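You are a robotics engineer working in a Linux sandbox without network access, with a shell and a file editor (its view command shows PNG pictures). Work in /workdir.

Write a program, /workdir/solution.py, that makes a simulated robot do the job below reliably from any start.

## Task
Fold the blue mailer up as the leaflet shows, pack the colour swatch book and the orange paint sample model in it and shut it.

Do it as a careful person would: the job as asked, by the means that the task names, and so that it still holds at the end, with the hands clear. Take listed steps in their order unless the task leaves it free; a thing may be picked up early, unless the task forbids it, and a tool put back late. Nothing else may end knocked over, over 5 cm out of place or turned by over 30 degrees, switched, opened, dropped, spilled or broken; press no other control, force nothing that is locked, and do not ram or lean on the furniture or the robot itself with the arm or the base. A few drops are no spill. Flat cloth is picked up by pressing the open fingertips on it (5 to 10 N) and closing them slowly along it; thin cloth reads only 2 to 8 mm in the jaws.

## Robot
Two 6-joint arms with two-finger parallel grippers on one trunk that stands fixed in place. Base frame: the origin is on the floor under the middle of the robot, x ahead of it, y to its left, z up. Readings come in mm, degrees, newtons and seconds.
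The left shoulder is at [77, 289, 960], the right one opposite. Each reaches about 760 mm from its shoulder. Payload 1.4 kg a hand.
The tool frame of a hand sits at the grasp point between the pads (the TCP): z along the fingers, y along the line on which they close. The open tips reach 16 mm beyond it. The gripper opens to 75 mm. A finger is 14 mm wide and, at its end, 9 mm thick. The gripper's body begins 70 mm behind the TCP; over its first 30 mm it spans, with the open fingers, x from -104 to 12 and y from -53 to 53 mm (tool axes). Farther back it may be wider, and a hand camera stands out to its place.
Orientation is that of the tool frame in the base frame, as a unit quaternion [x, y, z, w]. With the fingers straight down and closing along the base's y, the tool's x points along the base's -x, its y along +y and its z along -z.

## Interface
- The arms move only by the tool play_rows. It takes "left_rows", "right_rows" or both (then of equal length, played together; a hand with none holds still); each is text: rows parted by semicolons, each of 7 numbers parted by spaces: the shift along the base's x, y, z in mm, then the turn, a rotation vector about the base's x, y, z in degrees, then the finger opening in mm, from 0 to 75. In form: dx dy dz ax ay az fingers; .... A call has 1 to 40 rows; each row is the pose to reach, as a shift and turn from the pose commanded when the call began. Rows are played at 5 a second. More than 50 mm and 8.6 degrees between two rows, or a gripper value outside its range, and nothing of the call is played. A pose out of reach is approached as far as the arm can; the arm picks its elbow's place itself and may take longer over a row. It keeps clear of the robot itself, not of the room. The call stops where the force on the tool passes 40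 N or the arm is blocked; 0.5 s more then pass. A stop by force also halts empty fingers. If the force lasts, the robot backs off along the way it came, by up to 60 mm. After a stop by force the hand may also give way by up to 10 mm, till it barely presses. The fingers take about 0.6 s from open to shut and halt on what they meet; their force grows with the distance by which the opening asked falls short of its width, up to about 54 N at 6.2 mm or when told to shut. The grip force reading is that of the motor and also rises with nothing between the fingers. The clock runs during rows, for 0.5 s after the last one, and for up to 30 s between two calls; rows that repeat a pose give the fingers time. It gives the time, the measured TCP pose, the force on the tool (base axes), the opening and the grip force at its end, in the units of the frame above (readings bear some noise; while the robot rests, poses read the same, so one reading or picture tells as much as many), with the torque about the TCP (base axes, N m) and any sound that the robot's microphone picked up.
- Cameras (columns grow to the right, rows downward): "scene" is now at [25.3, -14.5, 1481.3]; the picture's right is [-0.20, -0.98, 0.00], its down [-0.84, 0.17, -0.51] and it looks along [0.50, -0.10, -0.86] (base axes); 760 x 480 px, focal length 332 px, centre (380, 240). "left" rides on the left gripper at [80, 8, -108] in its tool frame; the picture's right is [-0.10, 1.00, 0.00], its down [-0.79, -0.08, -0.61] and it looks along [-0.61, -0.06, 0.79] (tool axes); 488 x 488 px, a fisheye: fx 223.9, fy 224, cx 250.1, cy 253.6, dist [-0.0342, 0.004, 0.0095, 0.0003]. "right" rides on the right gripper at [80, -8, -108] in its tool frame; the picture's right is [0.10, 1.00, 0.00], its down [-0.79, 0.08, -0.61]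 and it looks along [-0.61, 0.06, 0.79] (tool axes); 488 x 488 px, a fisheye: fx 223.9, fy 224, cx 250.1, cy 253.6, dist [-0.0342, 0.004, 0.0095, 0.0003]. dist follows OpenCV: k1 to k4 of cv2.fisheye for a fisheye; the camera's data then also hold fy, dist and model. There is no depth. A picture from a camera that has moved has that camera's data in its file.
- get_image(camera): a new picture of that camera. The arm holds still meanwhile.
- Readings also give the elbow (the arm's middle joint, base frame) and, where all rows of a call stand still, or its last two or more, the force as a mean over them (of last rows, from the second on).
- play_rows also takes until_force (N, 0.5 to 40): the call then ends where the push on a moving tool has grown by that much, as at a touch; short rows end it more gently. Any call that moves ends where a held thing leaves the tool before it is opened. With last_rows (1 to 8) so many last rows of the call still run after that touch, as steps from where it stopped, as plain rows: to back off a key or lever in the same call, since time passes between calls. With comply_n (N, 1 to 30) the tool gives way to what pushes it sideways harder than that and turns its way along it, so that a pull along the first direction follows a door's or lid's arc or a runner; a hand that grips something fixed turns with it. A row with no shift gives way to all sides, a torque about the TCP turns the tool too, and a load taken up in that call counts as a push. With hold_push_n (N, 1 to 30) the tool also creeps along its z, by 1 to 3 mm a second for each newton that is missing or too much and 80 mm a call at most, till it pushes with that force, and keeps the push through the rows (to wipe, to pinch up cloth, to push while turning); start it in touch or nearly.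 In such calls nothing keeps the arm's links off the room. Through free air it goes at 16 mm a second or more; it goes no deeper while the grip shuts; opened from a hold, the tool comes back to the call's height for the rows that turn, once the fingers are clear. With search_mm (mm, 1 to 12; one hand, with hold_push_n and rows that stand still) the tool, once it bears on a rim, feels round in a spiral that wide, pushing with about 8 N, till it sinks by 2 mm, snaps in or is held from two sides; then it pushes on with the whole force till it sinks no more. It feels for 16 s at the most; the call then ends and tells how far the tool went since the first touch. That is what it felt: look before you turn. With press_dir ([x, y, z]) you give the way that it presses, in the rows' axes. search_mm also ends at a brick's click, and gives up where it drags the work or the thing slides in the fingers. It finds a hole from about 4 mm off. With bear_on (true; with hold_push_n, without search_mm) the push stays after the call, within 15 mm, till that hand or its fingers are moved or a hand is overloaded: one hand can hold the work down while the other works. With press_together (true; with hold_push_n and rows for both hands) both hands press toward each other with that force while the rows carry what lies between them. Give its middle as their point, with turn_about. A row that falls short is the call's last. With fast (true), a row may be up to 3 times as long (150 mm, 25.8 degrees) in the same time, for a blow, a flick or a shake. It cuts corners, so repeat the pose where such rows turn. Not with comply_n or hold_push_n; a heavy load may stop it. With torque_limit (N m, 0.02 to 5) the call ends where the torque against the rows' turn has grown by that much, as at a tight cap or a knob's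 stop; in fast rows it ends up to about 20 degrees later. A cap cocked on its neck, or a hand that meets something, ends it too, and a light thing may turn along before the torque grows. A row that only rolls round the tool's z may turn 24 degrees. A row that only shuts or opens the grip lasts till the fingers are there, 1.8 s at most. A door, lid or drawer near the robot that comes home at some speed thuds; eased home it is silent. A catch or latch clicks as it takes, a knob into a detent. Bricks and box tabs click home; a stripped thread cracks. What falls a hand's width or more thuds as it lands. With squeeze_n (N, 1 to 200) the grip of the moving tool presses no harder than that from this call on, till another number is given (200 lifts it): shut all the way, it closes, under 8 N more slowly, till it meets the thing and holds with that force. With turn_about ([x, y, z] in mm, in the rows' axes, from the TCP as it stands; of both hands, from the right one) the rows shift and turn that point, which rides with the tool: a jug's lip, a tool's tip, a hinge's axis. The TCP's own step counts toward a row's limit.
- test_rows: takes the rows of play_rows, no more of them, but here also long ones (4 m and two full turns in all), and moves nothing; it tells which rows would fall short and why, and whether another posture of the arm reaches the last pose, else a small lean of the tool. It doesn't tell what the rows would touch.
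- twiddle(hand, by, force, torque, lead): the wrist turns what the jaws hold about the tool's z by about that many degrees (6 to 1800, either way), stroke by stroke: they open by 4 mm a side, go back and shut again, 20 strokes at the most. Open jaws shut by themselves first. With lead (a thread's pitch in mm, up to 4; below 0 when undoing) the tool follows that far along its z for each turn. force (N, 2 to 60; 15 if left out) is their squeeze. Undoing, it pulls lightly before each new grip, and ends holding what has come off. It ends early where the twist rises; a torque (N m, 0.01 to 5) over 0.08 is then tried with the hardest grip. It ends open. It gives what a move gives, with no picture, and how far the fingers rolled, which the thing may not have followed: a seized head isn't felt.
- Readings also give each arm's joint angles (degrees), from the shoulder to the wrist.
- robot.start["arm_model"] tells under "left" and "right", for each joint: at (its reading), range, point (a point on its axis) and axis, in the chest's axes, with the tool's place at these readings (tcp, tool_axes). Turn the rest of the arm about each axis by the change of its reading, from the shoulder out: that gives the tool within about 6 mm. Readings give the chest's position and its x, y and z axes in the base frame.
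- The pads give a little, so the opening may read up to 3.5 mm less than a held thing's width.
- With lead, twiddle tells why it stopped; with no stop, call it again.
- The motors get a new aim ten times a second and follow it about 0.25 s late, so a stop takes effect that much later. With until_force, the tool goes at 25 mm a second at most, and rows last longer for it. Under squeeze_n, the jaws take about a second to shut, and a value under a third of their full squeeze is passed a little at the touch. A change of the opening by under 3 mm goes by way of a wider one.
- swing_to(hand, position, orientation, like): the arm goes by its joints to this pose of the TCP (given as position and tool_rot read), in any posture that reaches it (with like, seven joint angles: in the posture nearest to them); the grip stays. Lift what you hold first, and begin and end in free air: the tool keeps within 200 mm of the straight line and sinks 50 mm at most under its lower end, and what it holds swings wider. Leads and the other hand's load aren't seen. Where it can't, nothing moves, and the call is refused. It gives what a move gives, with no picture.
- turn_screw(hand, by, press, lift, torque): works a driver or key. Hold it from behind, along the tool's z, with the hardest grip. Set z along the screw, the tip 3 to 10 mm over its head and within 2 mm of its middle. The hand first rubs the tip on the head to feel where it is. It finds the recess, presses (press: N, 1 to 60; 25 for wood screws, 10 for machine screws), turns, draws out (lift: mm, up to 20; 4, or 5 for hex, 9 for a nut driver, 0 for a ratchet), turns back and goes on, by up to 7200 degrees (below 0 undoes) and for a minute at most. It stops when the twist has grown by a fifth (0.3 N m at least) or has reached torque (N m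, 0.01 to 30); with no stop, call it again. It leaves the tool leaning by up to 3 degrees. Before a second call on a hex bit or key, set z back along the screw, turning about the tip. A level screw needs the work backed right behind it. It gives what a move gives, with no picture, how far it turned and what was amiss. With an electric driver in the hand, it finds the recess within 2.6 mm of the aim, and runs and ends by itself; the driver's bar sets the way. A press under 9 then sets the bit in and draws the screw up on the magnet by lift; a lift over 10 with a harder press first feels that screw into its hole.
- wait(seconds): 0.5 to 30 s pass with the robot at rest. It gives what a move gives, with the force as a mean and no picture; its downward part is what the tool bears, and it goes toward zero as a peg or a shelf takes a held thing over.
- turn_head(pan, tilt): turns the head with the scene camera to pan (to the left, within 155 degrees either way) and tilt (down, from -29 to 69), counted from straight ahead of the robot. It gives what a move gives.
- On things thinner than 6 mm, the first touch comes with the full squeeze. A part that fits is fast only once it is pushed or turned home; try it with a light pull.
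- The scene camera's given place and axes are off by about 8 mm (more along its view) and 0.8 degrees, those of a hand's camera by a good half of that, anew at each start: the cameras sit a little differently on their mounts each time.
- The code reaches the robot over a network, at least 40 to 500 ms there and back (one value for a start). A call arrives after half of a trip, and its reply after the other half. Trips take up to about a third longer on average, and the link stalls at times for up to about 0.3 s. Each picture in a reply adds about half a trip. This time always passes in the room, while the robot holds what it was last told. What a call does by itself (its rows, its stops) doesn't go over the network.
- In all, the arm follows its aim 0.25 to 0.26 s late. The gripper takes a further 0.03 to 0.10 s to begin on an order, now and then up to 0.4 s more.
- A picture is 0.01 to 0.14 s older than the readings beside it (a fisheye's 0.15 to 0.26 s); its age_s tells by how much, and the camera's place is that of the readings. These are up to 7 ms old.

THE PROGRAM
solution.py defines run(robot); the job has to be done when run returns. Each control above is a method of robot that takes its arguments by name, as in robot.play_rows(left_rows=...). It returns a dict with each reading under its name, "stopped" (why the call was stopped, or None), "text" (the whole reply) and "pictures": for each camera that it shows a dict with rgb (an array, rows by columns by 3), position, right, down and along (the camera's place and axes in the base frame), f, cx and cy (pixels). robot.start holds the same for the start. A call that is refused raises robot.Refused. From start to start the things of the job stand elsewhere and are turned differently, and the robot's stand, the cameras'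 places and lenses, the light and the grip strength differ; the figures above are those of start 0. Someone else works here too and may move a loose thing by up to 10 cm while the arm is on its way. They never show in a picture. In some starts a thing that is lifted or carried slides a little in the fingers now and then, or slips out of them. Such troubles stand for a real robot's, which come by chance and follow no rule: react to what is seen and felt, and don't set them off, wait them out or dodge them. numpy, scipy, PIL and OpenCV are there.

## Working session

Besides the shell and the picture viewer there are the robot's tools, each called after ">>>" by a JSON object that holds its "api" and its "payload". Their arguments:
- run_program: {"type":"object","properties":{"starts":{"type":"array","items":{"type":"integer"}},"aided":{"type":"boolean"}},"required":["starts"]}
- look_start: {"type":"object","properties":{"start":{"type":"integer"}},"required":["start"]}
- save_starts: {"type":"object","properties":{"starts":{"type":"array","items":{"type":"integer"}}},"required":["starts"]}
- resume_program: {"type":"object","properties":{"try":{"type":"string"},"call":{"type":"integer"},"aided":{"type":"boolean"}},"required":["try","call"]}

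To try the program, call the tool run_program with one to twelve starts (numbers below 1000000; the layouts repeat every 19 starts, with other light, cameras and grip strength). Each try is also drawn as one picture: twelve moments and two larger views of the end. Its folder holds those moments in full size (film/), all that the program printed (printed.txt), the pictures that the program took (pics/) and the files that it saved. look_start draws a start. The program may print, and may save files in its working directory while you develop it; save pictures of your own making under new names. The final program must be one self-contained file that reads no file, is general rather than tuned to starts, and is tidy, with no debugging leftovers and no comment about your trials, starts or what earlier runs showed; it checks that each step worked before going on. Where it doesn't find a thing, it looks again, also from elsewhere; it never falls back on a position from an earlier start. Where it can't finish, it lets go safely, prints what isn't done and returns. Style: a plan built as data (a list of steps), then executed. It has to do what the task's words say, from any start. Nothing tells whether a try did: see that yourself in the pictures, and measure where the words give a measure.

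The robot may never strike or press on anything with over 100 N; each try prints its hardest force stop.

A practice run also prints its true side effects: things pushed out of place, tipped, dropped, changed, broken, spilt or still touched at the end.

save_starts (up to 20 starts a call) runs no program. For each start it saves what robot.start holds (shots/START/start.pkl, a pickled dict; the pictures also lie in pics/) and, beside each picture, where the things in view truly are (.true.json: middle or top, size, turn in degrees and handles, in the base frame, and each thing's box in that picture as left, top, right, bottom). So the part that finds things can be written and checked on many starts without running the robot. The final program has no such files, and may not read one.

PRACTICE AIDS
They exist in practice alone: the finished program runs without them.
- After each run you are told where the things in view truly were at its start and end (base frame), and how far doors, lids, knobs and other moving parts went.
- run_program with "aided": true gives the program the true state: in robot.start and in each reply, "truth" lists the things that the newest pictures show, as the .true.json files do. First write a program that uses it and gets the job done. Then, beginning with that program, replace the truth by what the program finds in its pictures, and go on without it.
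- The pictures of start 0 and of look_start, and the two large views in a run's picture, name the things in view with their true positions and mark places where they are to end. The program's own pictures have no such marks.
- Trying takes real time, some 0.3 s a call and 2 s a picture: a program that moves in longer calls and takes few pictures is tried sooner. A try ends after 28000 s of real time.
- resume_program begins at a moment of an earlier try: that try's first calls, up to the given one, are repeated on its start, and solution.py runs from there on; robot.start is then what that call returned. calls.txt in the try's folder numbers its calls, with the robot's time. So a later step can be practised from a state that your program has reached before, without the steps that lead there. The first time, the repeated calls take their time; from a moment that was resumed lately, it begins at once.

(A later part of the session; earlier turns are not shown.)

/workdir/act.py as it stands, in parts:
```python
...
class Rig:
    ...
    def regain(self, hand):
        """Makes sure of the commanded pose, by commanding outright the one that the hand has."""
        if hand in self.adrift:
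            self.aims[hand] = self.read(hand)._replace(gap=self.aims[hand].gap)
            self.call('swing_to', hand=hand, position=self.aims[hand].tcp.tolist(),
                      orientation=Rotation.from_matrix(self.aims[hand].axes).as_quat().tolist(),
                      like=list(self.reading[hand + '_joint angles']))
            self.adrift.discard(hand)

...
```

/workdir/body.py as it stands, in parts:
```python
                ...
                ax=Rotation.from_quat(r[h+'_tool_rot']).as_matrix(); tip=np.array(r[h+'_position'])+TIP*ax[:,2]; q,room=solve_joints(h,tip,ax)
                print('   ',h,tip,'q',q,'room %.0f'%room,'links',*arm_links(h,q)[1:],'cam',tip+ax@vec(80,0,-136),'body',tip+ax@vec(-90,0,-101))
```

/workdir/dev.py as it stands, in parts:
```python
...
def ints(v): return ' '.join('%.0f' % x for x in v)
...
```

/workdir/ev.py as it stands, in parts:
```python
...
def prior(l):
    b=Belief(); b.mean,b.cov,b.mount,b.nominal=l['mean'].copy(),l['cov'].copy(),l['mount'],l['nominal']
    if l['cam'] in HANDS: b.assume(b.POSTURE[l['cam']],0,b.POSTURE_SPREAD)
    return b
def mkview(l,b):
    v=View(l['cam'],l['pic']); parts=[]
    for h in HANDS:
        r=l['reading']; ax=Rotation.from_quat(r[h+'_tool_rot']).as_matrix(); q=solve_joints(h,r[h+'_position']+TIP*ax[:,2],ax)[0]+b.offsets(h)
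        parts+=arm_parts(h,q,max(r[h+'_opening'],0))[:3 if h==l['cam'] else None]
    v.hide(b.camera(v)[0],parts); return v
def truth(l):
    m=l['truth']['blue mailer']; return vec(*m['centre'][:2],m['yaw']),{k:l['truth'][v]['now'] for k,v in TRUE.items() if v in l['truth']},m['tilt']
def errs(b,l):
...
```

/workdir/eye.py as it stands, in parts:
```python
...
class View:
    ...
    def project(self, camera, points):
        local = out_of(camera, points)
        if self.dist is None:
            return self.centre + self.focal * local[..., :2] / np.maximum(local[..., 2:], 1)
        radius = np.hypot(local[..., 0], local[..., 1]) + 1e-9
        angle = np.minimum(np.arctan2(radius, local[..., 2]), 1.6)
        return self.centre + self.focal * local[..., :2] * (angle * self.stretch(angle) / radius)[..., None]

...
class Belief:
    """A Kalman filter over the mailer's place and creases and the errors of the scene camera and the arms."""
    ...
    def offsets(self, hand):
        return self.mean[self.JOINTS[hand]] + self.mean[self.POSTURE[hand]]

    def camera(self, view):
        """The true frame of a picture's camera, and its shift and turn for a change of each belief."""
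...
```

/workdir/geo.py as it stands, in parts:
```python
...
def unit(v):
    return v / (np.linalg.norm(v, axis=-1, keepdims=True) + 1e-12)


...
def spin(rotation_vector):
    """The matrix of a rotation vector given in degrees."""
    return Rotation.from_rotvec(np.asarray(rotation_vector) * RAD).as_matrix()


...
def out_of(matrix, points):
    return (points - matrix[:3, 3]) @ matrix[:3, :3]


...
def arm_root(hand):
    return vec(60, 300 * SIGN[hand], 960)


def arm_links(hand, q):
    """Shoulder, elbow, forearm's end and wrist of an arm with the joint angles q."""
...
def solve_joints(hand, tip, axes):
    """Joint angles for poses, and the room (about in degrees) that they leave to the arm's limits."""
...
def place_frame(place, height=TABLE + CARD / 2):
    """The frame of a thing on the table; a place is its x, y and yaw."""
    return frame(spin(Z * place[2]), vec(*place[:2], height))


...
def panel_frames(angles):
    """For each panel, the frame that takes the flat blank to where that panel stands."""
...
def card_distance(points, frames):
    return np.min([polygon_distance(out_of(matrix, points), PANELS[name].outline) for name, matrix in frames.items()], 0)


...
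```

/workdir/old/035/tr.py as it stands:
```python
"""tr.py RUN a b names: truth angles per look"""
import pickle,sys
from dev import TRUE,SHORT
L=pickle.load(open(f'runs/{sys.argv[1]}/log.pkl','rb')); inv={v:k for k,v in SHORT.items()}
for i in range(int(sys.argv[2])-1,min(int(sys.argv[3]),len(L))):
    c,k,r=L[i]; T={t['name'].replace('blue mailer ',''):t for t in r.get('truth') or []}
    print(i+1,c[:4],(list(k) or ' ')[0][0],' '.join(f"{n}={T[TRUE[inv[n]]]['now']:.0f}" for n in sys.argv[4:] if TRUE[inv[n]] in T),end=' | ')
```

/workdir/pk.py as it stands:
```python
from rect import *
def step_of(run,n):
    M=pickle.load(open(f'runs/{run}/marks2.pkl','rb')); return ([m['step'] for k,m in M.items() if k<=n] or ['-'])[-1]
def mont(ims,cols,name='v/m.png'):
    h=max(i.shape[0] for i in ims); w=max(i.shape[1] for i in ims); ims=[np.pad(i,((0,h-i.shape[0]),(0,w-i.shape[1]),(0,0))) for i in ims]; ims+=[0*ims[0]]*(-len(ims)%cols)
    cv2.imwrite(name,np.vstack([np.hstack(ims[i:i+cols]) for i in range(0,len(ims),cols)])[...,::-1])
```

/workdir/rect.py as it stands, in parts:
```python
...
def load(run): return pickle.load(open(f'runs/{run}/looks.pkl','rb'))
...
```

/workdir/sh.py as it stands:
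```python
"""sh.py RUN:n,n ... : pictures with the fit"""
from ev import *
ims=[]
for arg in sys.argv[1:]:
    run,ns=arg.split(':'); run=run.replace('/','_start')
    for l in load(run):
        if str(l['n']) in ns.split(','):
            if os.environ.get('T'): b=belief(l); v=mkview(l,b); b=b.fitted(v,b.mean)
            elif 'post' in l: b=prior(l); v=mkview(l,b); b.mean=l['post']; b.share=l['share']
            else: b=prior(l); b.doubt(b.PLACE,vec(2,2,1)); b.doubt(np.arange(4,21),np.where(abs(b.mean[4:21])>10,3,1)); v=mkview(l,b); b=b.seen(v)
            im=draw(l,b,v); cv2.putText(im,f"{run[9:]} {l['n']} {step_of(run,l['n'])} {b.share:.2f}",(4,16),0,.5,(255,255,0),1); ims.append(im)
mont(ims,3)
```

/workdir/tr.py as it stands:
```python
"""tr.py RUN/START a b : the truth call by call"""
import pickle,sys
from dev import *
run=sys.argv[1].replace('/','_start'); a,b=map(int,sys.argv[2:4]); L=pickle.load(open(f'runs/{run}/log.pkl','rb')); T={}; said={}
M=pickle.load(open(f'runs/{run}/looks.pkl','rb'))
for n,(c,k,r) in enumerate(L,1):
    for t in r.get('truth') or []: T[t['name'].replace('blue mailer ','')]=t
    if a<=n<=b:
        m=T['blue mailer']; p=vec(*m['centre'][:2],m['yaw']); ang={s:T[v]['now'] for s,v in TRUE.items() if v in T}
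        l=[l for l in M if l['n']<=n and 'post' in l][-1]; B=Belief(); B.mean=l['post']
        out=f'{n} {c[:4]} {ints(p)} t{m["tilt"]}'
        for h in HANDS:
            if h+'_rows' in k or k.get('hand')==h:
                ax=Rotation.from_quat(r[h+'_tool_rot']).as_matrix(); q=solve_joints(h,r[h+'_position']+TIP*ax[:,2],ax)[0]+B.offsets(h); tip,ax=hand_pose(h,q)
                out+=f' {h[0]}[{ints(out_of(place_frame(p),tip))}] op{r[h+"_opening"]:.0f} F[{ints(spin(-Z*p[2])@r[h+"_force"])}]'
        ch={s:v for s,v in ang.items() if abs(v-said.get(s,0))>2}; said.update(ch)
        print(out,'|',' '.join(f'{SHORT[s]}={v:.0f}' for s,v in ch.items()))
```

```bash
cd /workdir; export OMP_NUM_THREADS=1 OPENBLAS_NUM_THREADS=1; timeout 300 python3 sh.py 041/95:352,394,440,538 041/97:377,461; cp v/m.png v/m1.png; cat shi.py; timeout 200 python3 shi.py 041/111:365:book 041/111:483:book 041/95:339:book 041/95:341:book 041/95:343:book 041/95:381:book; python3 tr.py 041/95 484 492
```

```text
"""shi.py RUN/START:n:name ... : item pictures with the evidence"""
from ev import *
ims=[]
for arg in sys.argv[1:]:
    run,n,name=arg.split(':'); l=min(load(run.replace('/','_start')),key=lambda l:abs(l['n']-int(n))); b=prior(l); v=mkview(l,b); cam=b.camera(v)[0]
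    t=l['truth'][NAMES[name]]; im=l['pic']['rgb'].copy(); e=v.evidence(name); im[e>.5]=im[e>.5]*.5+(0,100,0); im[v.hidden>0]=im[v.hidden>0]*.6+(60,0,0)
    p,s=match_item(v,cam,name,vec(*t['centre'][:2]),130)
    for pl,col in ((vec(*t['centre'][:2],t['yaw']),(255,255,0)),(p,(255,0,255))):
        c=into(place_frame(pl,TRAY_FLOOR+10),vec((-.5,-.5,0),(.5,-.5,0),(.5,.5,0),(-.5,.5,0))*ITEMS[name]); cv2.polylines(im,[np.int32(v.project(cam,c))],True,col,1)
    if l['cam']=='scene': im=im[:,136:136+488]; im=cv2.copyMakeBorder(im,0,8,0,0,0)
    cv2.putText(im,f"{run} {l['n']} {s:.2f}",(4,16),0,.5,(255,255,0),1); ims.append(im)
mont(ims,3)
484 play 431 98 -35 t0 r[245 -295 94] op35 F[-0 -0 -3] | F=86 B=89 lfe=89 lbe=89 lo=90 lt=86 li=93 rfe=89 rbe=89 ro=90 rt=82 ri=98
485 play 431 98 -35 t0 r[-12 -40 92] op35 F[-2 -3 -0] | 
486 get_ 431 98 -35 t0 | 
487 play 431 98 -35 t0 r[-12 -13 84] op35 F[0 -7 -2] | 
488 play 431 98 -35 t0 r[-14 -5 77] op35 F[-0 -5 -2] | 
489 play 431 98 -35 t3 r[-14 25 69] op35 F[-0 -0 1] | 
490 play 448 116 -30 t2 r[-16 24 64] op35 F[-0 -0 -1] | 
491 get_ 449 118 -32 t0 | 
492 swin 449 118 -32 t1 r[-17 20 63] op35 F[-1 -5 -1] | 
```

View /workdir/v/m1.png

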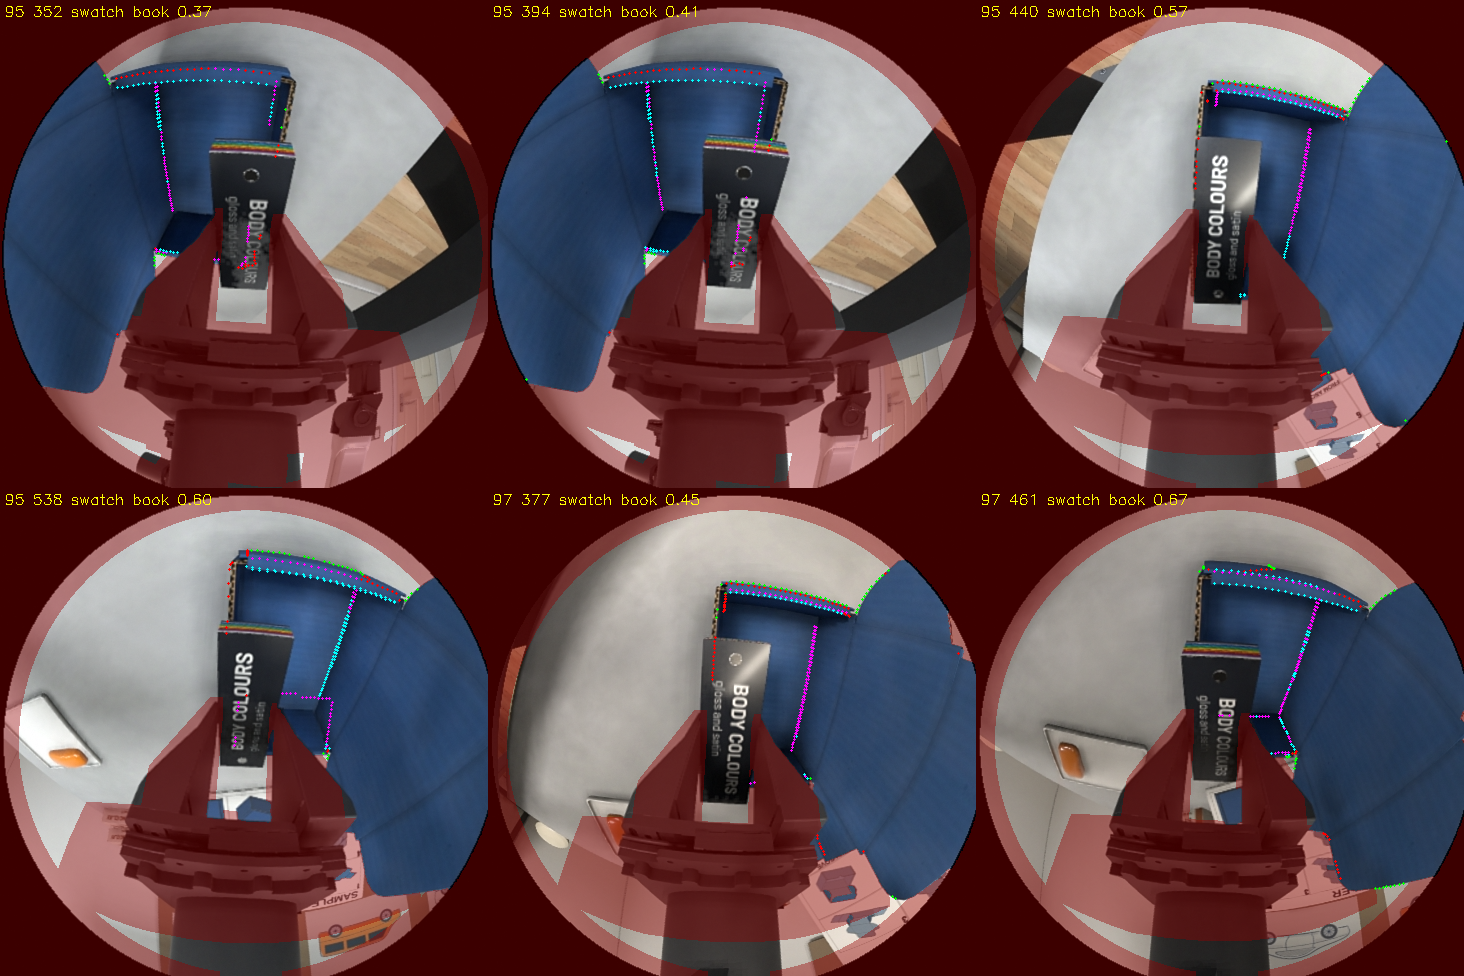

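View /workdir/v/m.png

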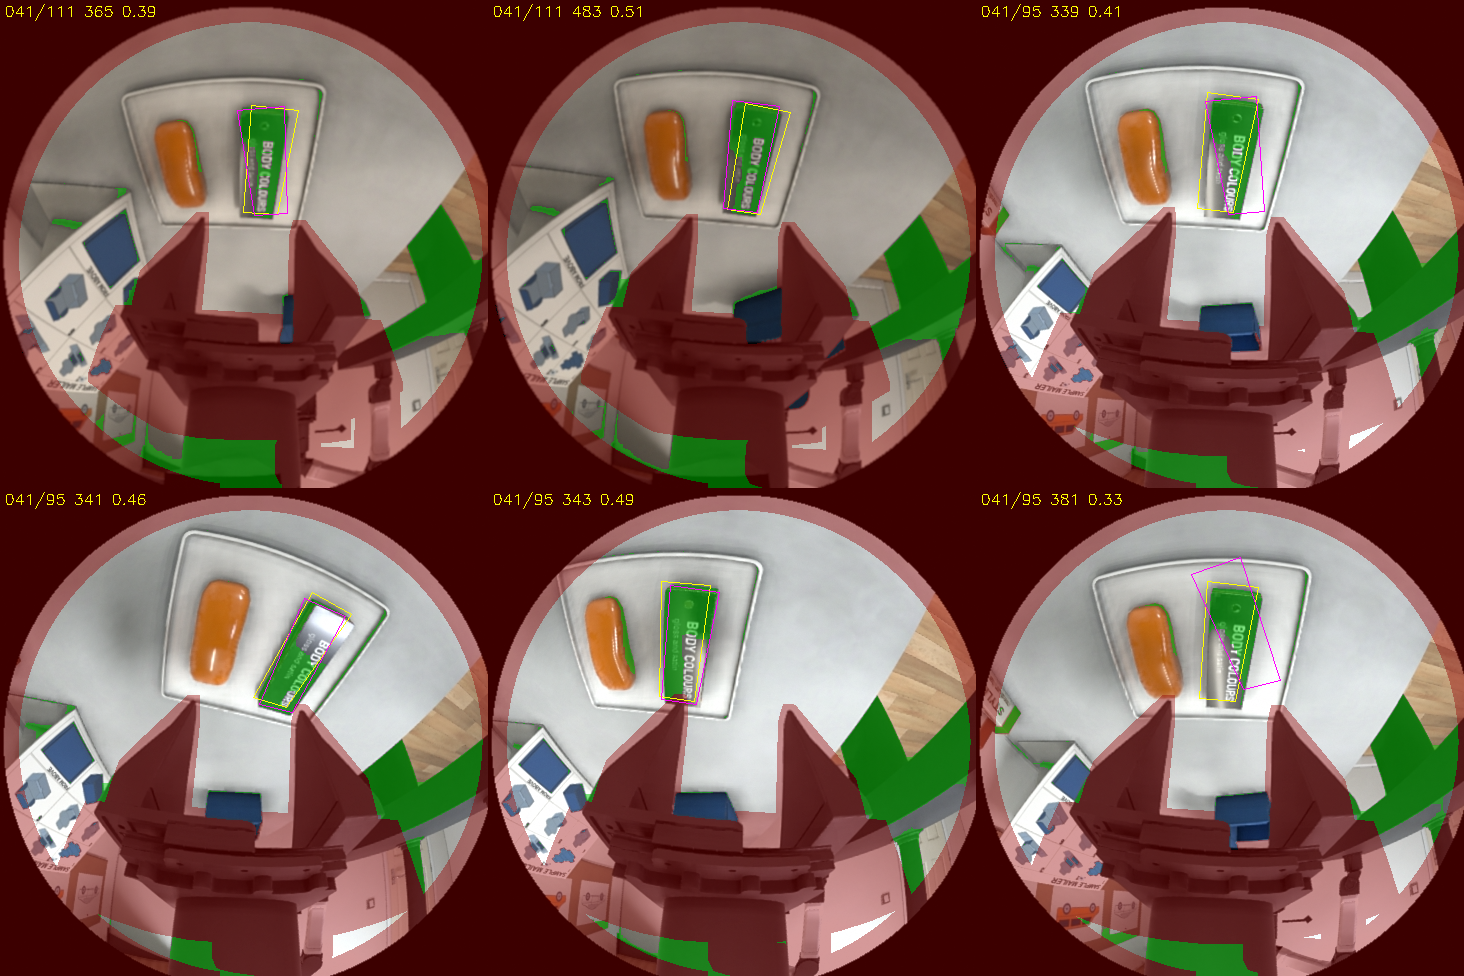

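```bash
cd /workdir; export OMP_NUM_THREADS=1 OPENBLAS_NUM_THREADS=1; cat > jq.py <<'E'
import pickle,sys
from dev import *
run=sys.argv[1].replace('/','_start'); a,b=map(int,sys.argv[2:4]); L=pickle.load(open(f'runs/{run}/log.pkl','rb'))
for n,(c,k,r) in enumerate(L,1):
    if a<=n<=b:
        for h in HANDS:
            if h+'_rows' in k or k.get('hand')==h:
                ax=Rotation.from_quat(r[h+'_tool_rot']).as_matrix(); q,room=solve_joints(h,r[h+'_position']+TIP*ax[:,2],ax)
                print(n,h[0],ints(r[h+'_position']),'q',ints(r[h+'_joint angles']),'|',ints(q),'room %.0f'%room,'F',ints(r[h+'_force']),'z',np.round(ax[:,2],2).tolist(),'last',k.get(h+'_rows','').split(';')[-1],(r['stopped'] or '')[:90])
E
python3 jq.py 041/95 485 490; python3 jq.py 041/104 377 378; grep -n STOP runs/041_start{96,103}/log.txt; python3 tr.py 041/103 38 44; set -f; ./lg 041 96,103 '== survey' | awk '/^#/{n=0} n++<22' | cut -c1-140
```

```text
485 r 404 73 847 q 54 52 0 62 60 97 -93 | 55 51 63 59 97 -93 room 21 F -3 -1 -0 z [0.16, 0.02, -0.99] last -63.18 369.30 -7.73 6.82 5.34 -117.86 0.00 
487 r 420 96 840 q 54 61 0 47 66 97 -93 | 54 61 47 66 97 -93 room 10 F -4 -6 -2 z [0.16, 0.02, -0.99] last 16.92 23.77 -5.48 0.35 -0.30 0.13 0.00 
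488 r 424 103 834 q 55 64 0 43 66 97 -93 | 55 64 43 66 97 -93 room 8 F -3 -4 -2 z [0.17, 0.03, -0.98] last 4.29 7.11 -6.14 0.14 -0.51 0.10 0.00 
489 r 440 126 825 q 55 65 0 44 58 97 -93 | 55 65 44 58 97 -93 room 8 F -0 -0 1 z [0.23, 0.12, -0.96] last 2.83 2.53 -42.57 -0.15 0.06 0.10 0.00 
490 r 452 142 820 q 55 66 0 44 51 97 -93 | 55 66 44 51 97 -93 room 9 F -0 0 -1 z [0.28, 0.19, -0.94] last -13.56 -19.53 -54.98 -4.60 3.18 -0.21 0.00 stopped in row 5 (right hand): the arm was blocked (forearm on something outside); the com
377 l 507 -8 845 q 36 51 0 63 39 101 20 | 36 51 63 40 101 20 room 22 F 2 -2 -2 z [0.46, -0.11, -0.88] last 0.86 1.53 97.20 0.22 0.08 0.39 0.00 
378 l 179 257 929 q 8 -51 0 146 65 69 -55 | 8 -51 146 65 69 -55 room 7 F 0 -1 0 z [0.27, -0.4, -0.88] last -231.35 224.45 13.78 3.50 -5.27 -56.91 0.00 
runs/041_start96/log.txt:6:28 STOP stopped in row 15 (left hand): the arm was blocked (hand on something outsi
runs/041_start96/log.txt:9:41 STOP stopped in row 15 (left hand): the arm was blocked; the commanded pose is n
runs/041_start103/log.txt:9:42 STOP stopped in row 1 (left hand): the force on the tool passed its limit at 40 
38 play 422 252 -178 t0 l[-52 -90 6] op75 F[-0 -0 0] | F=14
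39 play 421 252 -178 t0 l[-47 -93 -0] op75 F[1 4 23] | 
40 play 422 257 -178 t0 l[-46 -89 0] op58 F[1 -2 22] | 
41 play 422 256 -177 t0 l[-50 -76 21] op53 F[-0 -5 20] | F=58
42 play 428 257 -177 t0 l[-52 -78 35] op36 F[2 -1 4] | F=67
43 play 428 249 -178 t0 l[-37 -90 34] op74 F[-1 0 -1] | F=30
44 get_ 428 249 -178 t0 | 
# 041_start96
15 == survey err[-4 -5 y0] | at 414 288 150 site 190 618 342 -160
22 touch [1.2 1. ] l[-53 -79 3] F[0 -1 8] op75 err[-6 -3 y0] | 
27 squeezed 7.1 l[-51 -80 0] F[-1 -1 17] op66 err[-6 -5 y0] | 
28 STOP stopped in row 15 (left hand): the arm was blocked (hand on something outsi
28 lift 0.0 l[-54 -65 17] F[-2 -3 14] op21 err[-5 -4 y1] | F=15
40 squeezed 6.2 l[-48 -83 -1] F[1 0 20] op62 err[-5 -3 y0] | 
41 STOP stopped in row 15 (left hand): the arm was blocked; the commanded pose is n
41 lift 0.0 l[-57 -72 25] F[-2 -5 17] op49 err[-7 -1 y0] | F=28
51 scoop 24 l[-56 -85 25] F[-1 -8 2] op40 err[-8 1 y-1] | F=23
52 pinch l[-57 -65 30] F[0 -1 2] op2 err[-10 17 y0] | F=43
55 over l[-61 -16 22] F[-1 0 7] op2 err[-11 -1 y-1] z2 t1 | F=148 lfe=-28 rfe=-28
56 -- front wall err[-10 -3 y0] | F=81 lfe=-12 rfe=-12
57 == front wall err[-6 -2 y0] | 
66 pinch l[-55 -55 25] F[-1 0 0] op2 err[-3 6 y-1] | lfe=-3
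77 press l[-27 -19 0] F[1 -1 13] op0 err[-6 7 y1] | F=78 B=9 lid=6 lfe=-8
86 back held r[47 19 163] F[1 1 0] op0 err[-9 9 y4] | B=103
89 look right 0.98 [18 -14 0]
89 -- back wall err[-3 6 y0] | B=54 lid=1
92 == back wall err[-7 3 y0] | 
96 pinch r[37 138 124] F[1 0 0] op2 err[-5 3 y0] | 
104 pinch r[56 139 123] F[2 -1 1] op2 err[-5 1 y0] | 
# 041_start103
16 == survey err[-6 3 y1] | at 421 259 -178 site 182 646 311 -143
23 touch [0.6 0.4] l[-54 -81 3] F[0 0 9] op75 err[-5 5 y1] | 
28 squeezed 6.1 l[-48 -83 1] F[1 0 19] op66 err[-4 3 y1] | 
29 lift 8.6 l[-51 -71 21] F[1 -4 19] op58 err[-5 4 y2] | F=43
40 squeezed 7.1 l[-49 -85 0] F[1 0 22] op58 err[-4 4 y1] | F=14
41 lift 7.7 l[-52 -72 21] F[0 -4 21] op53 err[-4 5 y2] | F=58
42 STOP stopped in row 1 (left hand): the force on the tool passed its limit at 40 
51 scoop 24 l[-56 -77 24] F[-1 -3 1] op40 err[-3 8 y0] | F=30
52 pinch l[-56 -72 29] F[1 1 1] op2 err[-3 14 y-1] | F=44
55 over l[-57 -15 23] F[1 -1 7] op3 err[-4 9 y-1] | F=148 lfe=-28 rfe=-28
56 -- front wall err[-4 6 y-1] | F=80 lfe=-12 rfe=-12
57 == front wall err[-4 4 y0] | 
66 pinch l[-56 -56 28] F[1 0 1] op2 err[0 5 y0] | lfe=-4
77 press l[-27 -19 0] F[0 0 11] op0 err[-5 11 y3] | F=73 B=9 lid=7 lfe=-8
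86 back held r[44 18 172] F[1 1 0] op0 err[-6 11 y4] | B=102
89 look right 0.96 [15 -14 -1]
89 -- back wall err[-3 7 y0] | B=53 lid=1
92 == back wall err[-3 4 y0] | 
96 pinch r[37 139 123] F[1 0 0] op2 err[-2 4 y0] | 
100 back over r[34 -75 91] F[1 0 6] op2 err[-5 0 y1] | B=140 lid=9 rbe=-8
101 -- back wall upright err[-7 3 y1] z2 t1 | B=79 lid=1 rbe=-1
```

```bash
cd /workdir; export OMP_NUM_THREADS=1 OPENBLAS_NUM_THREADS=1; python3 - <<'E'
import pickle
L=pickle.load(open('runs/041_start95/log.pkl','rb'))
for n in (488,489,490):
    c,k,r=L[n-1]; print(n,k); print({a:b for a,b in r.items() if a not in('truth','text') and not a.startswith('left') and not a.startswith('chest')})
E
cat body.py | head -30; cat body2.py | head -40
```

```text
488 {'right_rows': '4.29 7.11 -6.14 0.14 -0.51 0.10 0.00'}
{'stopped': None, 't': 837.5, 'right_position': [423.7, 103.4, 833.5], 'right_tool_rot': [0.956, -0.28, 0.078, -0.038], 'right_force': [-3.4, -4.2, -1.7], 'right_torque': [0.03, 0.02, 0.0], 'right_opening': 34.9, 'right_finger_force': 26.3, 'right_joint angles': [54.7, 63.6, 0.0, 42.9, 66.5, 97.1, -93.1], 'right_elbow': [209.2, -90.4, 1076.3], "right joints allow a turn about the tool's z of": [20.0, -20.0], 'head pan, tilt': [5.0, 59.9]}
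489 {'right_rows': '0.71 0.63 -10.64 -0.04 0.01 0.02 0.00;1.41 1.27 -21.29 -0.08 0.03 0.05 0.00;2.12 1.90 -31.93 -0.11 0.04 0.07 0.00;2.83 2.53 -42.57 -0.15 0.06 0.10 0.00'}
{'stopped': None, 't': 838.9, 'right_position': [440.4, 125.9, 825.4], 'right_tool_rot': [0.951, -0.279, 0.096, -0.091], 'right_force': [-0.3, -0.4, 1.0], 'right_torque': [0.15, -0.05, 0.02], 'right_opening': 34.9, 'right_finger_force': 26.3, 'right_joint angles': [54.7, 64.8, 0.0, 43.6, 58.1, 97.0, -93.4], 'right_elbow': [208.5, -87.4, 1071.1], "right joints allow a turn about the tool's z of": [20.0, -20.0], 'the right forearm leant on something, up to 5 N': '', 'head pan, tilt': [5.0, 59.9]}
490 {'right_rows': '-2.71 -3.91 -10.98 -0.92 0.64 -0.04 0.00;-5.43 -7.81 -21.97 -1.84 1.27 -0.08 0.00;-8.14 -11.72 -32.97 -2.76 1.91 -0.12 0.00;-10.85 -15.62 -43.97 -3.68 2.55 -0.16 0.00;-13.56 -19.53 -54.98 -4.60 3.18 -0.21 0.00'}
{'stopped': 'stopped in row 5 (right hand): the arm was blocked (forearm on something outside); the commanded pose is now the measured one', 't': 841.1, 'right_position': [452.0, 142.5, 820.4], 'right_tool_rot': [0.944, -0.283, 0.11, -0.132], 'right_force': [-0.2, 0.0, -0.6], 'right_torque': [0.01, -0.03, 0.0], 'right_opening': 34.9, 'right_finger_force': 26.3, 'right_joint angles': [54.7, 65.6, 0.0, 44.5, 51.4, 97.0, -93.0], 'right_elbow': [211.9, -87.2, 1068.7], "right joints allow a turn about the tool's z of": [20.0, -20.0], 'the right forearm leant on something, up to 11 N': '', 'head pan, tilt': [5.0, 59.9], 'stops so far': 1, 'stopped in row 5 (right hand)': 'the arm was blocked (forearm on something outside); the commanded pose is now the measured one'}
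import pickle,glob,re,sys
from job import *
np.set_printoptions(precision=0,suppress=True,linewidth=200)
for f in sorted(glob.glob('runs/0[34]*_start*/log.pkl')):
    L=pickle.load(open(f,'rb')); seen=0
    for n,(c,k,r) in enumerate(L,1):
        s=next((r[a] for a in r if 'out of reach' in a),None)
        if s and 'body' in s and seen<2:
            seen+=1
            hand='left' if 'left_rows' in k else 'right'
            print(f[5:-8],n,hand,s[:150])
            for h in HANDS:
                ax=Rotation.from_quat(r[h+'_tool_rot']).as_matrix(); tip=np.array(r[h+'_position'])+TIP*ax[:,2]; q,room=solve_joints(h,tip,ax)
                print('   ',h,tip,'q',q,'room %.0f'%room,'links',*arm_links(h,q)[1:],'cam',tip+ax@vec(80,0,-136),'body',tip+ax@vec(-90,0,-101))
import pickle,glob,re,sys
from job import *
np.set_printoptions(precision=0,suppress=True,linewidth=200)
R=[]
for f in sorted(glob.glob('runs/0[34]*_start*/log.pkl')):
    L=pickle.load(open(f,'rb'))
    for n,(c,k,r) in enumerate(L,1):
        if c!='play_rows': continue
        s=next((r[a] for a in r if 'out of reach' in a),None)
        for h in HANDS:
            if h+'_rows' not in k: continue
            ax=Rotation.from_quat(r[h+'_tool_rot']).as_matrix(); tip=np.array(r[h+'_position'])+TIP*ax[:,2]
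            P=[(tip,ax)]
            if not s and not r['stopped']:
                rows=np.array([[float(x) for x in t.split()] for t in k[h+'_rows'].split(';')])
                ax0=spin(rows[-1,3:6]).T@ax; tcp0=tip-TIP*ax[:,2]-rows[-1,:3]
                P+=[(tcp0+w[:3]+TIP*(spin(w[3:6])@ax0)[:,2],spin(w[3:6])@ax0) for w in rows[:-1:2]] if len(rows)>12 else []
            for tip,ax in P:
                q,room=solve_joints(h,tip,ax); l=arm_links(h,q); cam=tip+ax@vec(80,0,-136); e=unit(l[1]-l[0])
                d=np.linalg.norm(cam-l[0]-e*np.clip((cam-l[0])@e,0,264)); d0=np.linalg.norm(cam-l[0])
                R.append((bool(s and 'body' in s),d,d0,q[1],q[0],room,*cam,f[5:-8],n))
R.sort(key=lambda r:r[1])
for r in R[:25]: print(r[0],np.array(r[1:9]),*r[9:])
print(np.percentile([r[1] for r in R],[.1,.5,1,2,5]), np.percentile([r[4] for r in R],[95,99,99.9,100]))
```

```bash
cd /workdir; export OMP_NUM_THREADS=1 OPENBLAS_NUM_THREADS=1; cat > wm.py <<'E'
from ev import *
ims=[]
for run,n,h in (('041_start110',194,RIGHT),('041_start110',197,RIGHT),('041_start110',226,RIGHT),('041_start95',665,RIGHT),('041_start110',221,LEFT),('041_start110',163,RIGHT)):
    l=[l for l in load(run) if l['n']==n][0]; b=prior(l); b.mean=l['post']; v=mkview(l,b); cam=b.camera(v)[0]
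    r=l['reading']; ax=Rotation.from_quat(r[h+'_tool_rot']).as_matrix(); q=solve_joints(h,r[h+'_position']+TIP*ax[:,2],ax)[0]+b.offsets(h)
    L=arm_links(h,q); link=unit(L[3]-L[2]); hd=-SIGN[h]*q[0]; side=vec(-sin(hd),cos(hd),0); fw=np.cross(link,side); 
    if fw@vec(cos(hd),sin(hd),0)<0: fw=-fw
    c=v.project(cam,L[3]); k=3; o=(c-80).astype(int); im=np.pad(l['pic']['rgb'],((100,100),(100,100),(0,0)))[o[1]+100:o[1]+260,o[0]+100:o[0]+260]; im=cv2.resize(im,None,fx=k,fy=k,interpolation=cv2.INTER_CUBIC); im=np.uint8(255*(im/255)**.6)
    P=lambda p: tuple(int(x) for x in (v.project(cam,p)-o+.5)*k)
    for a,bb in zip(L,L[1:]): cv2.line(im,P(a),P(bb),(255,255,0),1)
    for d in (0,40,60,80,100): 
        cv2.circle(im,P(L[3]+d*fw),2,(255,0,0),-1)
    for d in (40,90):
        cv2.polylines(im,[np.int32([P(L[3]+d*fw+30*(cos(t)*link+sin(t)*side)) for t in range(0,360,20)])],True,(0,255,0),1)
    ims.append(im)
mont(ims,3)
E
timeout 200 python3 wm.py
```

```text
(no output)
```

View /workdir/v/m.png

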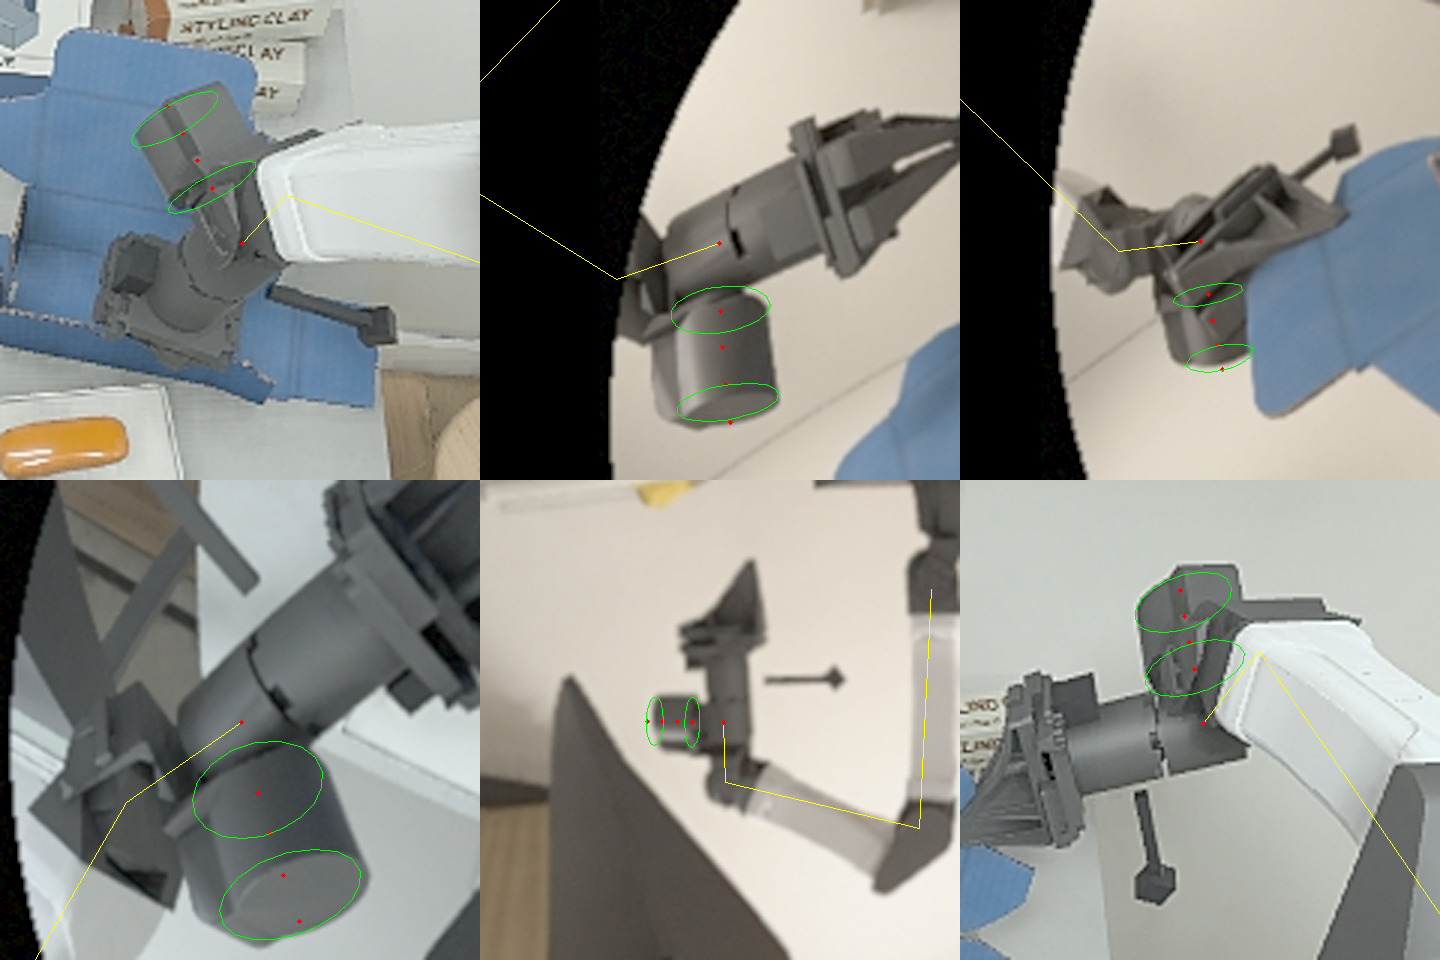

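```bash
cd /workdir; export OMP_NUM_THREADS=1 OPENBLAS_NUM_THREADS=1; cat > lean.py <<'E'
import pickle,glob,re,sys,collections
from pk import step_of
K=collections.Counter()
for f in sorted(sum([glob.glob(f'runs/{p}_start*/log.pkl') for p in sys.argv[1:]],[])):
    L=pickle.load(open(f,'rb')); out=[]
    for n,(c,k,r) in enumerate(L,1):
        for a in r:
            K[re.sub(r'[\d.]+','N',a)[:70]]+=1
            if 'leant' in a or 'struck' in a or 'brush' in a: out.append(f"{n}({step_of(f[5:-8],n)}):{a[4:].replace(' leant on something, up to','')}")
    if out: print(f[5:-8],*out)
print({k:v for k,v in K.items() if v<600})
E
timeout 500 python3 lean.py 040 041
```

```text
040_start108 264(left inner wall):left forearm 10 N 265(left inner wall):left forearm 9 N 266(left inner wall):left forearm 9 N
040_start109 262(left inner wall):left forearm 8 N 263(left inner wall):left forearm 6 N 264(left inner wall):left forearm 7 N 265(left inner wall):left forearm 8 N 266(left inner wall):left forearm 9 N 267(left inner wall):left forearm 9 N 268(left inner wall):left forearm 8 N
041_start103 210(left inner wall):left forearm 11 N 211(left inner wall):left forearm 10 N 212(left inner wall):left forearm 9 N
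041_start104 467(paint sample):left forearm 9 N
041_start108 223(left inner wall):left forearm 6 N 224(left inner wall):left forearm 5 N
041_start109 238(left inner wall):left forearm 10 N 239(left inner wall):left forearm 10 N 240(left inner wall):left forearm 8 N
041_start95 489(swatch book):right forearm 5 N 490(swatch book):right forearm 11 N
{'stopped in row N (left hand)': 18, 'heard': 35, 'left hand out of reach, approached as far as the arm can': 9, 'the left forearm leant on something, up to N N': 19, 'stopped in row N (right hand)': 9, 'the right forearm leant on something, up to N N': 2}
```

```bash
cd /workdir; export OMP_NUM_THREADS=1 OPENBLAS_NUM_THREADS=1; cat > mot.py <<'E'
from ev import *
import collections
def motor(h,q):
    hd,pitch=-SIGN[h]*q[0],q[1:4].sum()-90; fw=vec(cos(hd)*sin(pitch),sin(hd)*sin(pitch),cos(pitch)); L=arm_links(h,q); link=unit(L[3]-L[2]); side=np.cross(fw,link)
    return np.array([L[3]+d*fw+31*(cos(t)*link+sin(t)*side) for d in (40,66,92) for t in range(0,360,30)])
for run in sorted(glob.glob('runs/041_*')):
    run=run[5:]; L=pickle.load(open(f'runs/{run}/log.pkl','rb')); M=load(run); T={}; out=collections.defaultdict(list); marks=pickle.load(open(f'runs/{run}/marks2.pkl','rb'))
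    for n,(c,k,r) in enumerate(L,1):
        for t in r.get('truth') or []: T[t['name'].replace('blue mailer ','')]=t
        if c!='play_rows' or n<20: continue
        h='left' if 'left_rows' in k else 'right'; m=T['blue mailer']; p=vec(*m['centre'][:2],m['yaw']); ang={s:T[v]['now'] for s,v in TRUE.items() if v in T}
        l=[l for l in M if l['n']<=n and 'post' in l][-1]; B=Belief(); B.mean=l['post']
        ax=Rotation.from_quat(r[h+'_tool_rot']).as_matrix(); q=solve_joints(h,r[h+'_position']+TIP*ax[:,2],ax)[0]+B.offsets(h)
        P=motor(h,q); d=card_distance(out_of(place_frame(p),P),panel_frames(ang)).min(); t=P[:,2].min()-TABLE; le=any('leant' in a for a in r)
        st=([m['step'] for kk,m in marks.items() if kk<=n])[-1]
        if d<10 or t<25 or le: out[st].append(f"{n}{h[0]}:{min(d,t):.0f}{'T'*int(t<d)}{'!'*le}")
    print(run[9:],*[f'{k}[{" ".join(v[:8])}]' for k,v in out.items()])
E
timeout 550 python3 mot.py
```

```text
103 left inner wall[210l:4! 211l:4! 212l:69!] paint sample[413r:1 414r:8]
104 left inner wall[209l:6 210l:6] swatch book[350r:7 351r:3] paint sample[467l:1!]
106 swatch book[363r:8 364r:1] paint sample[388r:1]
107 swatch book[365r:2]
108 left inner wall[223l:0! 224l:0!] swatch book[372r:3] paint sample[396r:3]
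109 left inner wall[238l:9! 239l:9! 240l:75!] swatch book[383l:9] paint sample[408l:9]
110 left inner wall[290l:7 291l:5 292l:7 293l:3 294l:8 295l:8]
111
95 swatch book[489r:14! 490r:19! 541r:5 542r:2] paint sample[566r:3]
96 paint sample[385r:6]
97 swatch book[464r:1] paint sample[488r:9]
98 swatch book[370r:9 371r:3]
```

```bash
cd /workdir; export OMP_NUM_THREADS=1 OPENBLAS_NUM_THREADS=1; python3 tr.py 041/109 511 530 | cut -c1-110; cat > body3.py <<'E'
import pickle,glob,re,sys
from job import *
np.set_printoptions(precision=0,suppress=True,linewidth=200)
R=[]
for f in sorted(glob.glob('runs/0[4]*_start*/log.pkl')):
    L=pickle.load(open(f,'rb'))
    for n,(c,k,r) in enumerate(L,1):
        if c!='play_rows': continue
        s=next((r[a] for a in r if 'out of reach' in a),None)
        for h in HANDS:
            if h+'_rows' not in k: continue
            ax=Rotation.from_quat(r[h+'_tool_rot']).as_matrix(); tip=np.array(r[h+'_position'])+TIP*ax[:,2]
            P=[(tip,ax)]
            if not s and not r['stopped']:
                rows=np.array([[float(x) for x in t.split()] for t in k[h+'_rows'].split(';')])
                ax0=spin(rows[-1,3:6]).T@ax; tcp0=tip-TIP*ax[:,2]-rows[-1,:3]
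                P+=[(tcp0+w[:3]+TIP*(spin(w[3:6])@ax0)[:,2],spin(w[3:6])@ax0) for w in rows[:-1:2]] if len(rows)>12 else []
            best=[]
            for tip,ax in P:
                q,room=solve_joints(h,tip,ax); l=arm_links(h,q); cam=tip+ax@vec(-46,0,-101)
                best.append((bool(s and 'body' in s),np.linalg.norm(cam-arm_root(h)),np.linalg.norm(l[3]-arm_root(h)),q[1],q[2],room,*cam,f[5:-8],n))
            R.append(min(best,key=lambda r:r[1]))
R.sort(key=lambda r:r[1])
for r in R[:16]+[r for r in R[16:] if r[0]]: print(r[0],np.array(r[1:9]),*r[9:])
E
timeout 400 python3 body3.py
```

```text
511 play 458 115 -42 t0 l[-8 5 117] op42 F[3 1 6] | F=82 B=91 lid=24 fl=126 lfe=90 lbe=89 lo=90 lt=82 li=97 lw
512 wait 458 115 -42 t0 | 
513 play 458 115 -42 t0 r[-11 -96 43] op0 F[1 3 -2] | 
514 play 458 115 -42 t0 r[205 -506 188] op0 F[1 -0 1] | 
515 get_ 458 115 -42 t0 | 
516 get_ 458 115 -42 t0 | 
517 play 458 115 -42 t0 l[-7 6 117] op57 F[-1 -0 2] | lid=18 fl=113
518 play 418 142 -42 t6 l[-4 6 173] op57 F[-0 -0 -2] | lid=3 fl=98
519 play 279 374 26 t6 l[3 27 187] op57 F[3 -0 -1] | fl=94
520 turn 279 375 26 t6 | 
521 get_ 279 375 26 t6 | 
522 turn 280 375 26 t6 | 
523 get_ 280 375 26 t6 | 
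524 turn 282 375 26 t5 | 
525 get_ 282 375 26 t5 | 
526 play 283 375 26 t4 r[-80 -348 175] op74 F[-5 -2 -1] | 
527 get_ 283 375 26 t4 | 
528 play 284 376 26 t4 r[-352 -693 189] op74 F[1 -2 0] | B=89
529 play 285 376 26 t16 l[10 -262 174] op75 F[-1 1 -1] | lid=10 fl=74
530 get_ 285 376 26 t16 | 
True [ 137.  163.  -51.  146.    7.  169.  254. 1027.] 041_start104 416
True [ 138.  163.  -51.  146.    7.  172.  254. 1026.] 041_start104 378
False [ 152.  186.  -49.  139.   12.  171.  254. 1053.] 041_start104 419
False [ 153.  188.  -49.  138.   12.  171.  255. 1055.] 041_start104 381
False [154. 143. -34. 158.   2. 211. 267. 954.] 041_start109 379
False [155. 146. -33. 157.   4. 210. 259. 955.] 040_start109 405
True [ 165.  211.  -29.  134.   -8.  197.  357. 1032.] 040_start103 349
True [ 170.  215.  -29.  133.   -7.  200.  362. 1034.] 040_start109 510
True [ 170.  215.  -28.  133.   -7.  199.  365. 1034.] 040_start109 488
True [ 170.  215.  -28.  133.   -7.  201.  363. 1033.] 040_start109 444
True [ 171.  215.  -28.  133.   -7.  201.  364. 1032.] 040_start109 466
True [ 171.  216.  -28.  133.   -7.  202.  363. 1032.] 040_start109 420
False [ 180.  240.  -33.  124.   -2.  178.  357. 1084.] 040_start98 460
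False [183. 174. -19. 152.  15. 236. 341. 934.] 040_start110 117
False [187. 169. -13. 156.  12. 239. 303. 906.] 041_start98 82
False [188. 182. -16. 150.  17. 243. 335. 934.] 041_start110 101
True [212. 210.   0. 144.  -3. 261. 349. 913.] 040_start108 109
```

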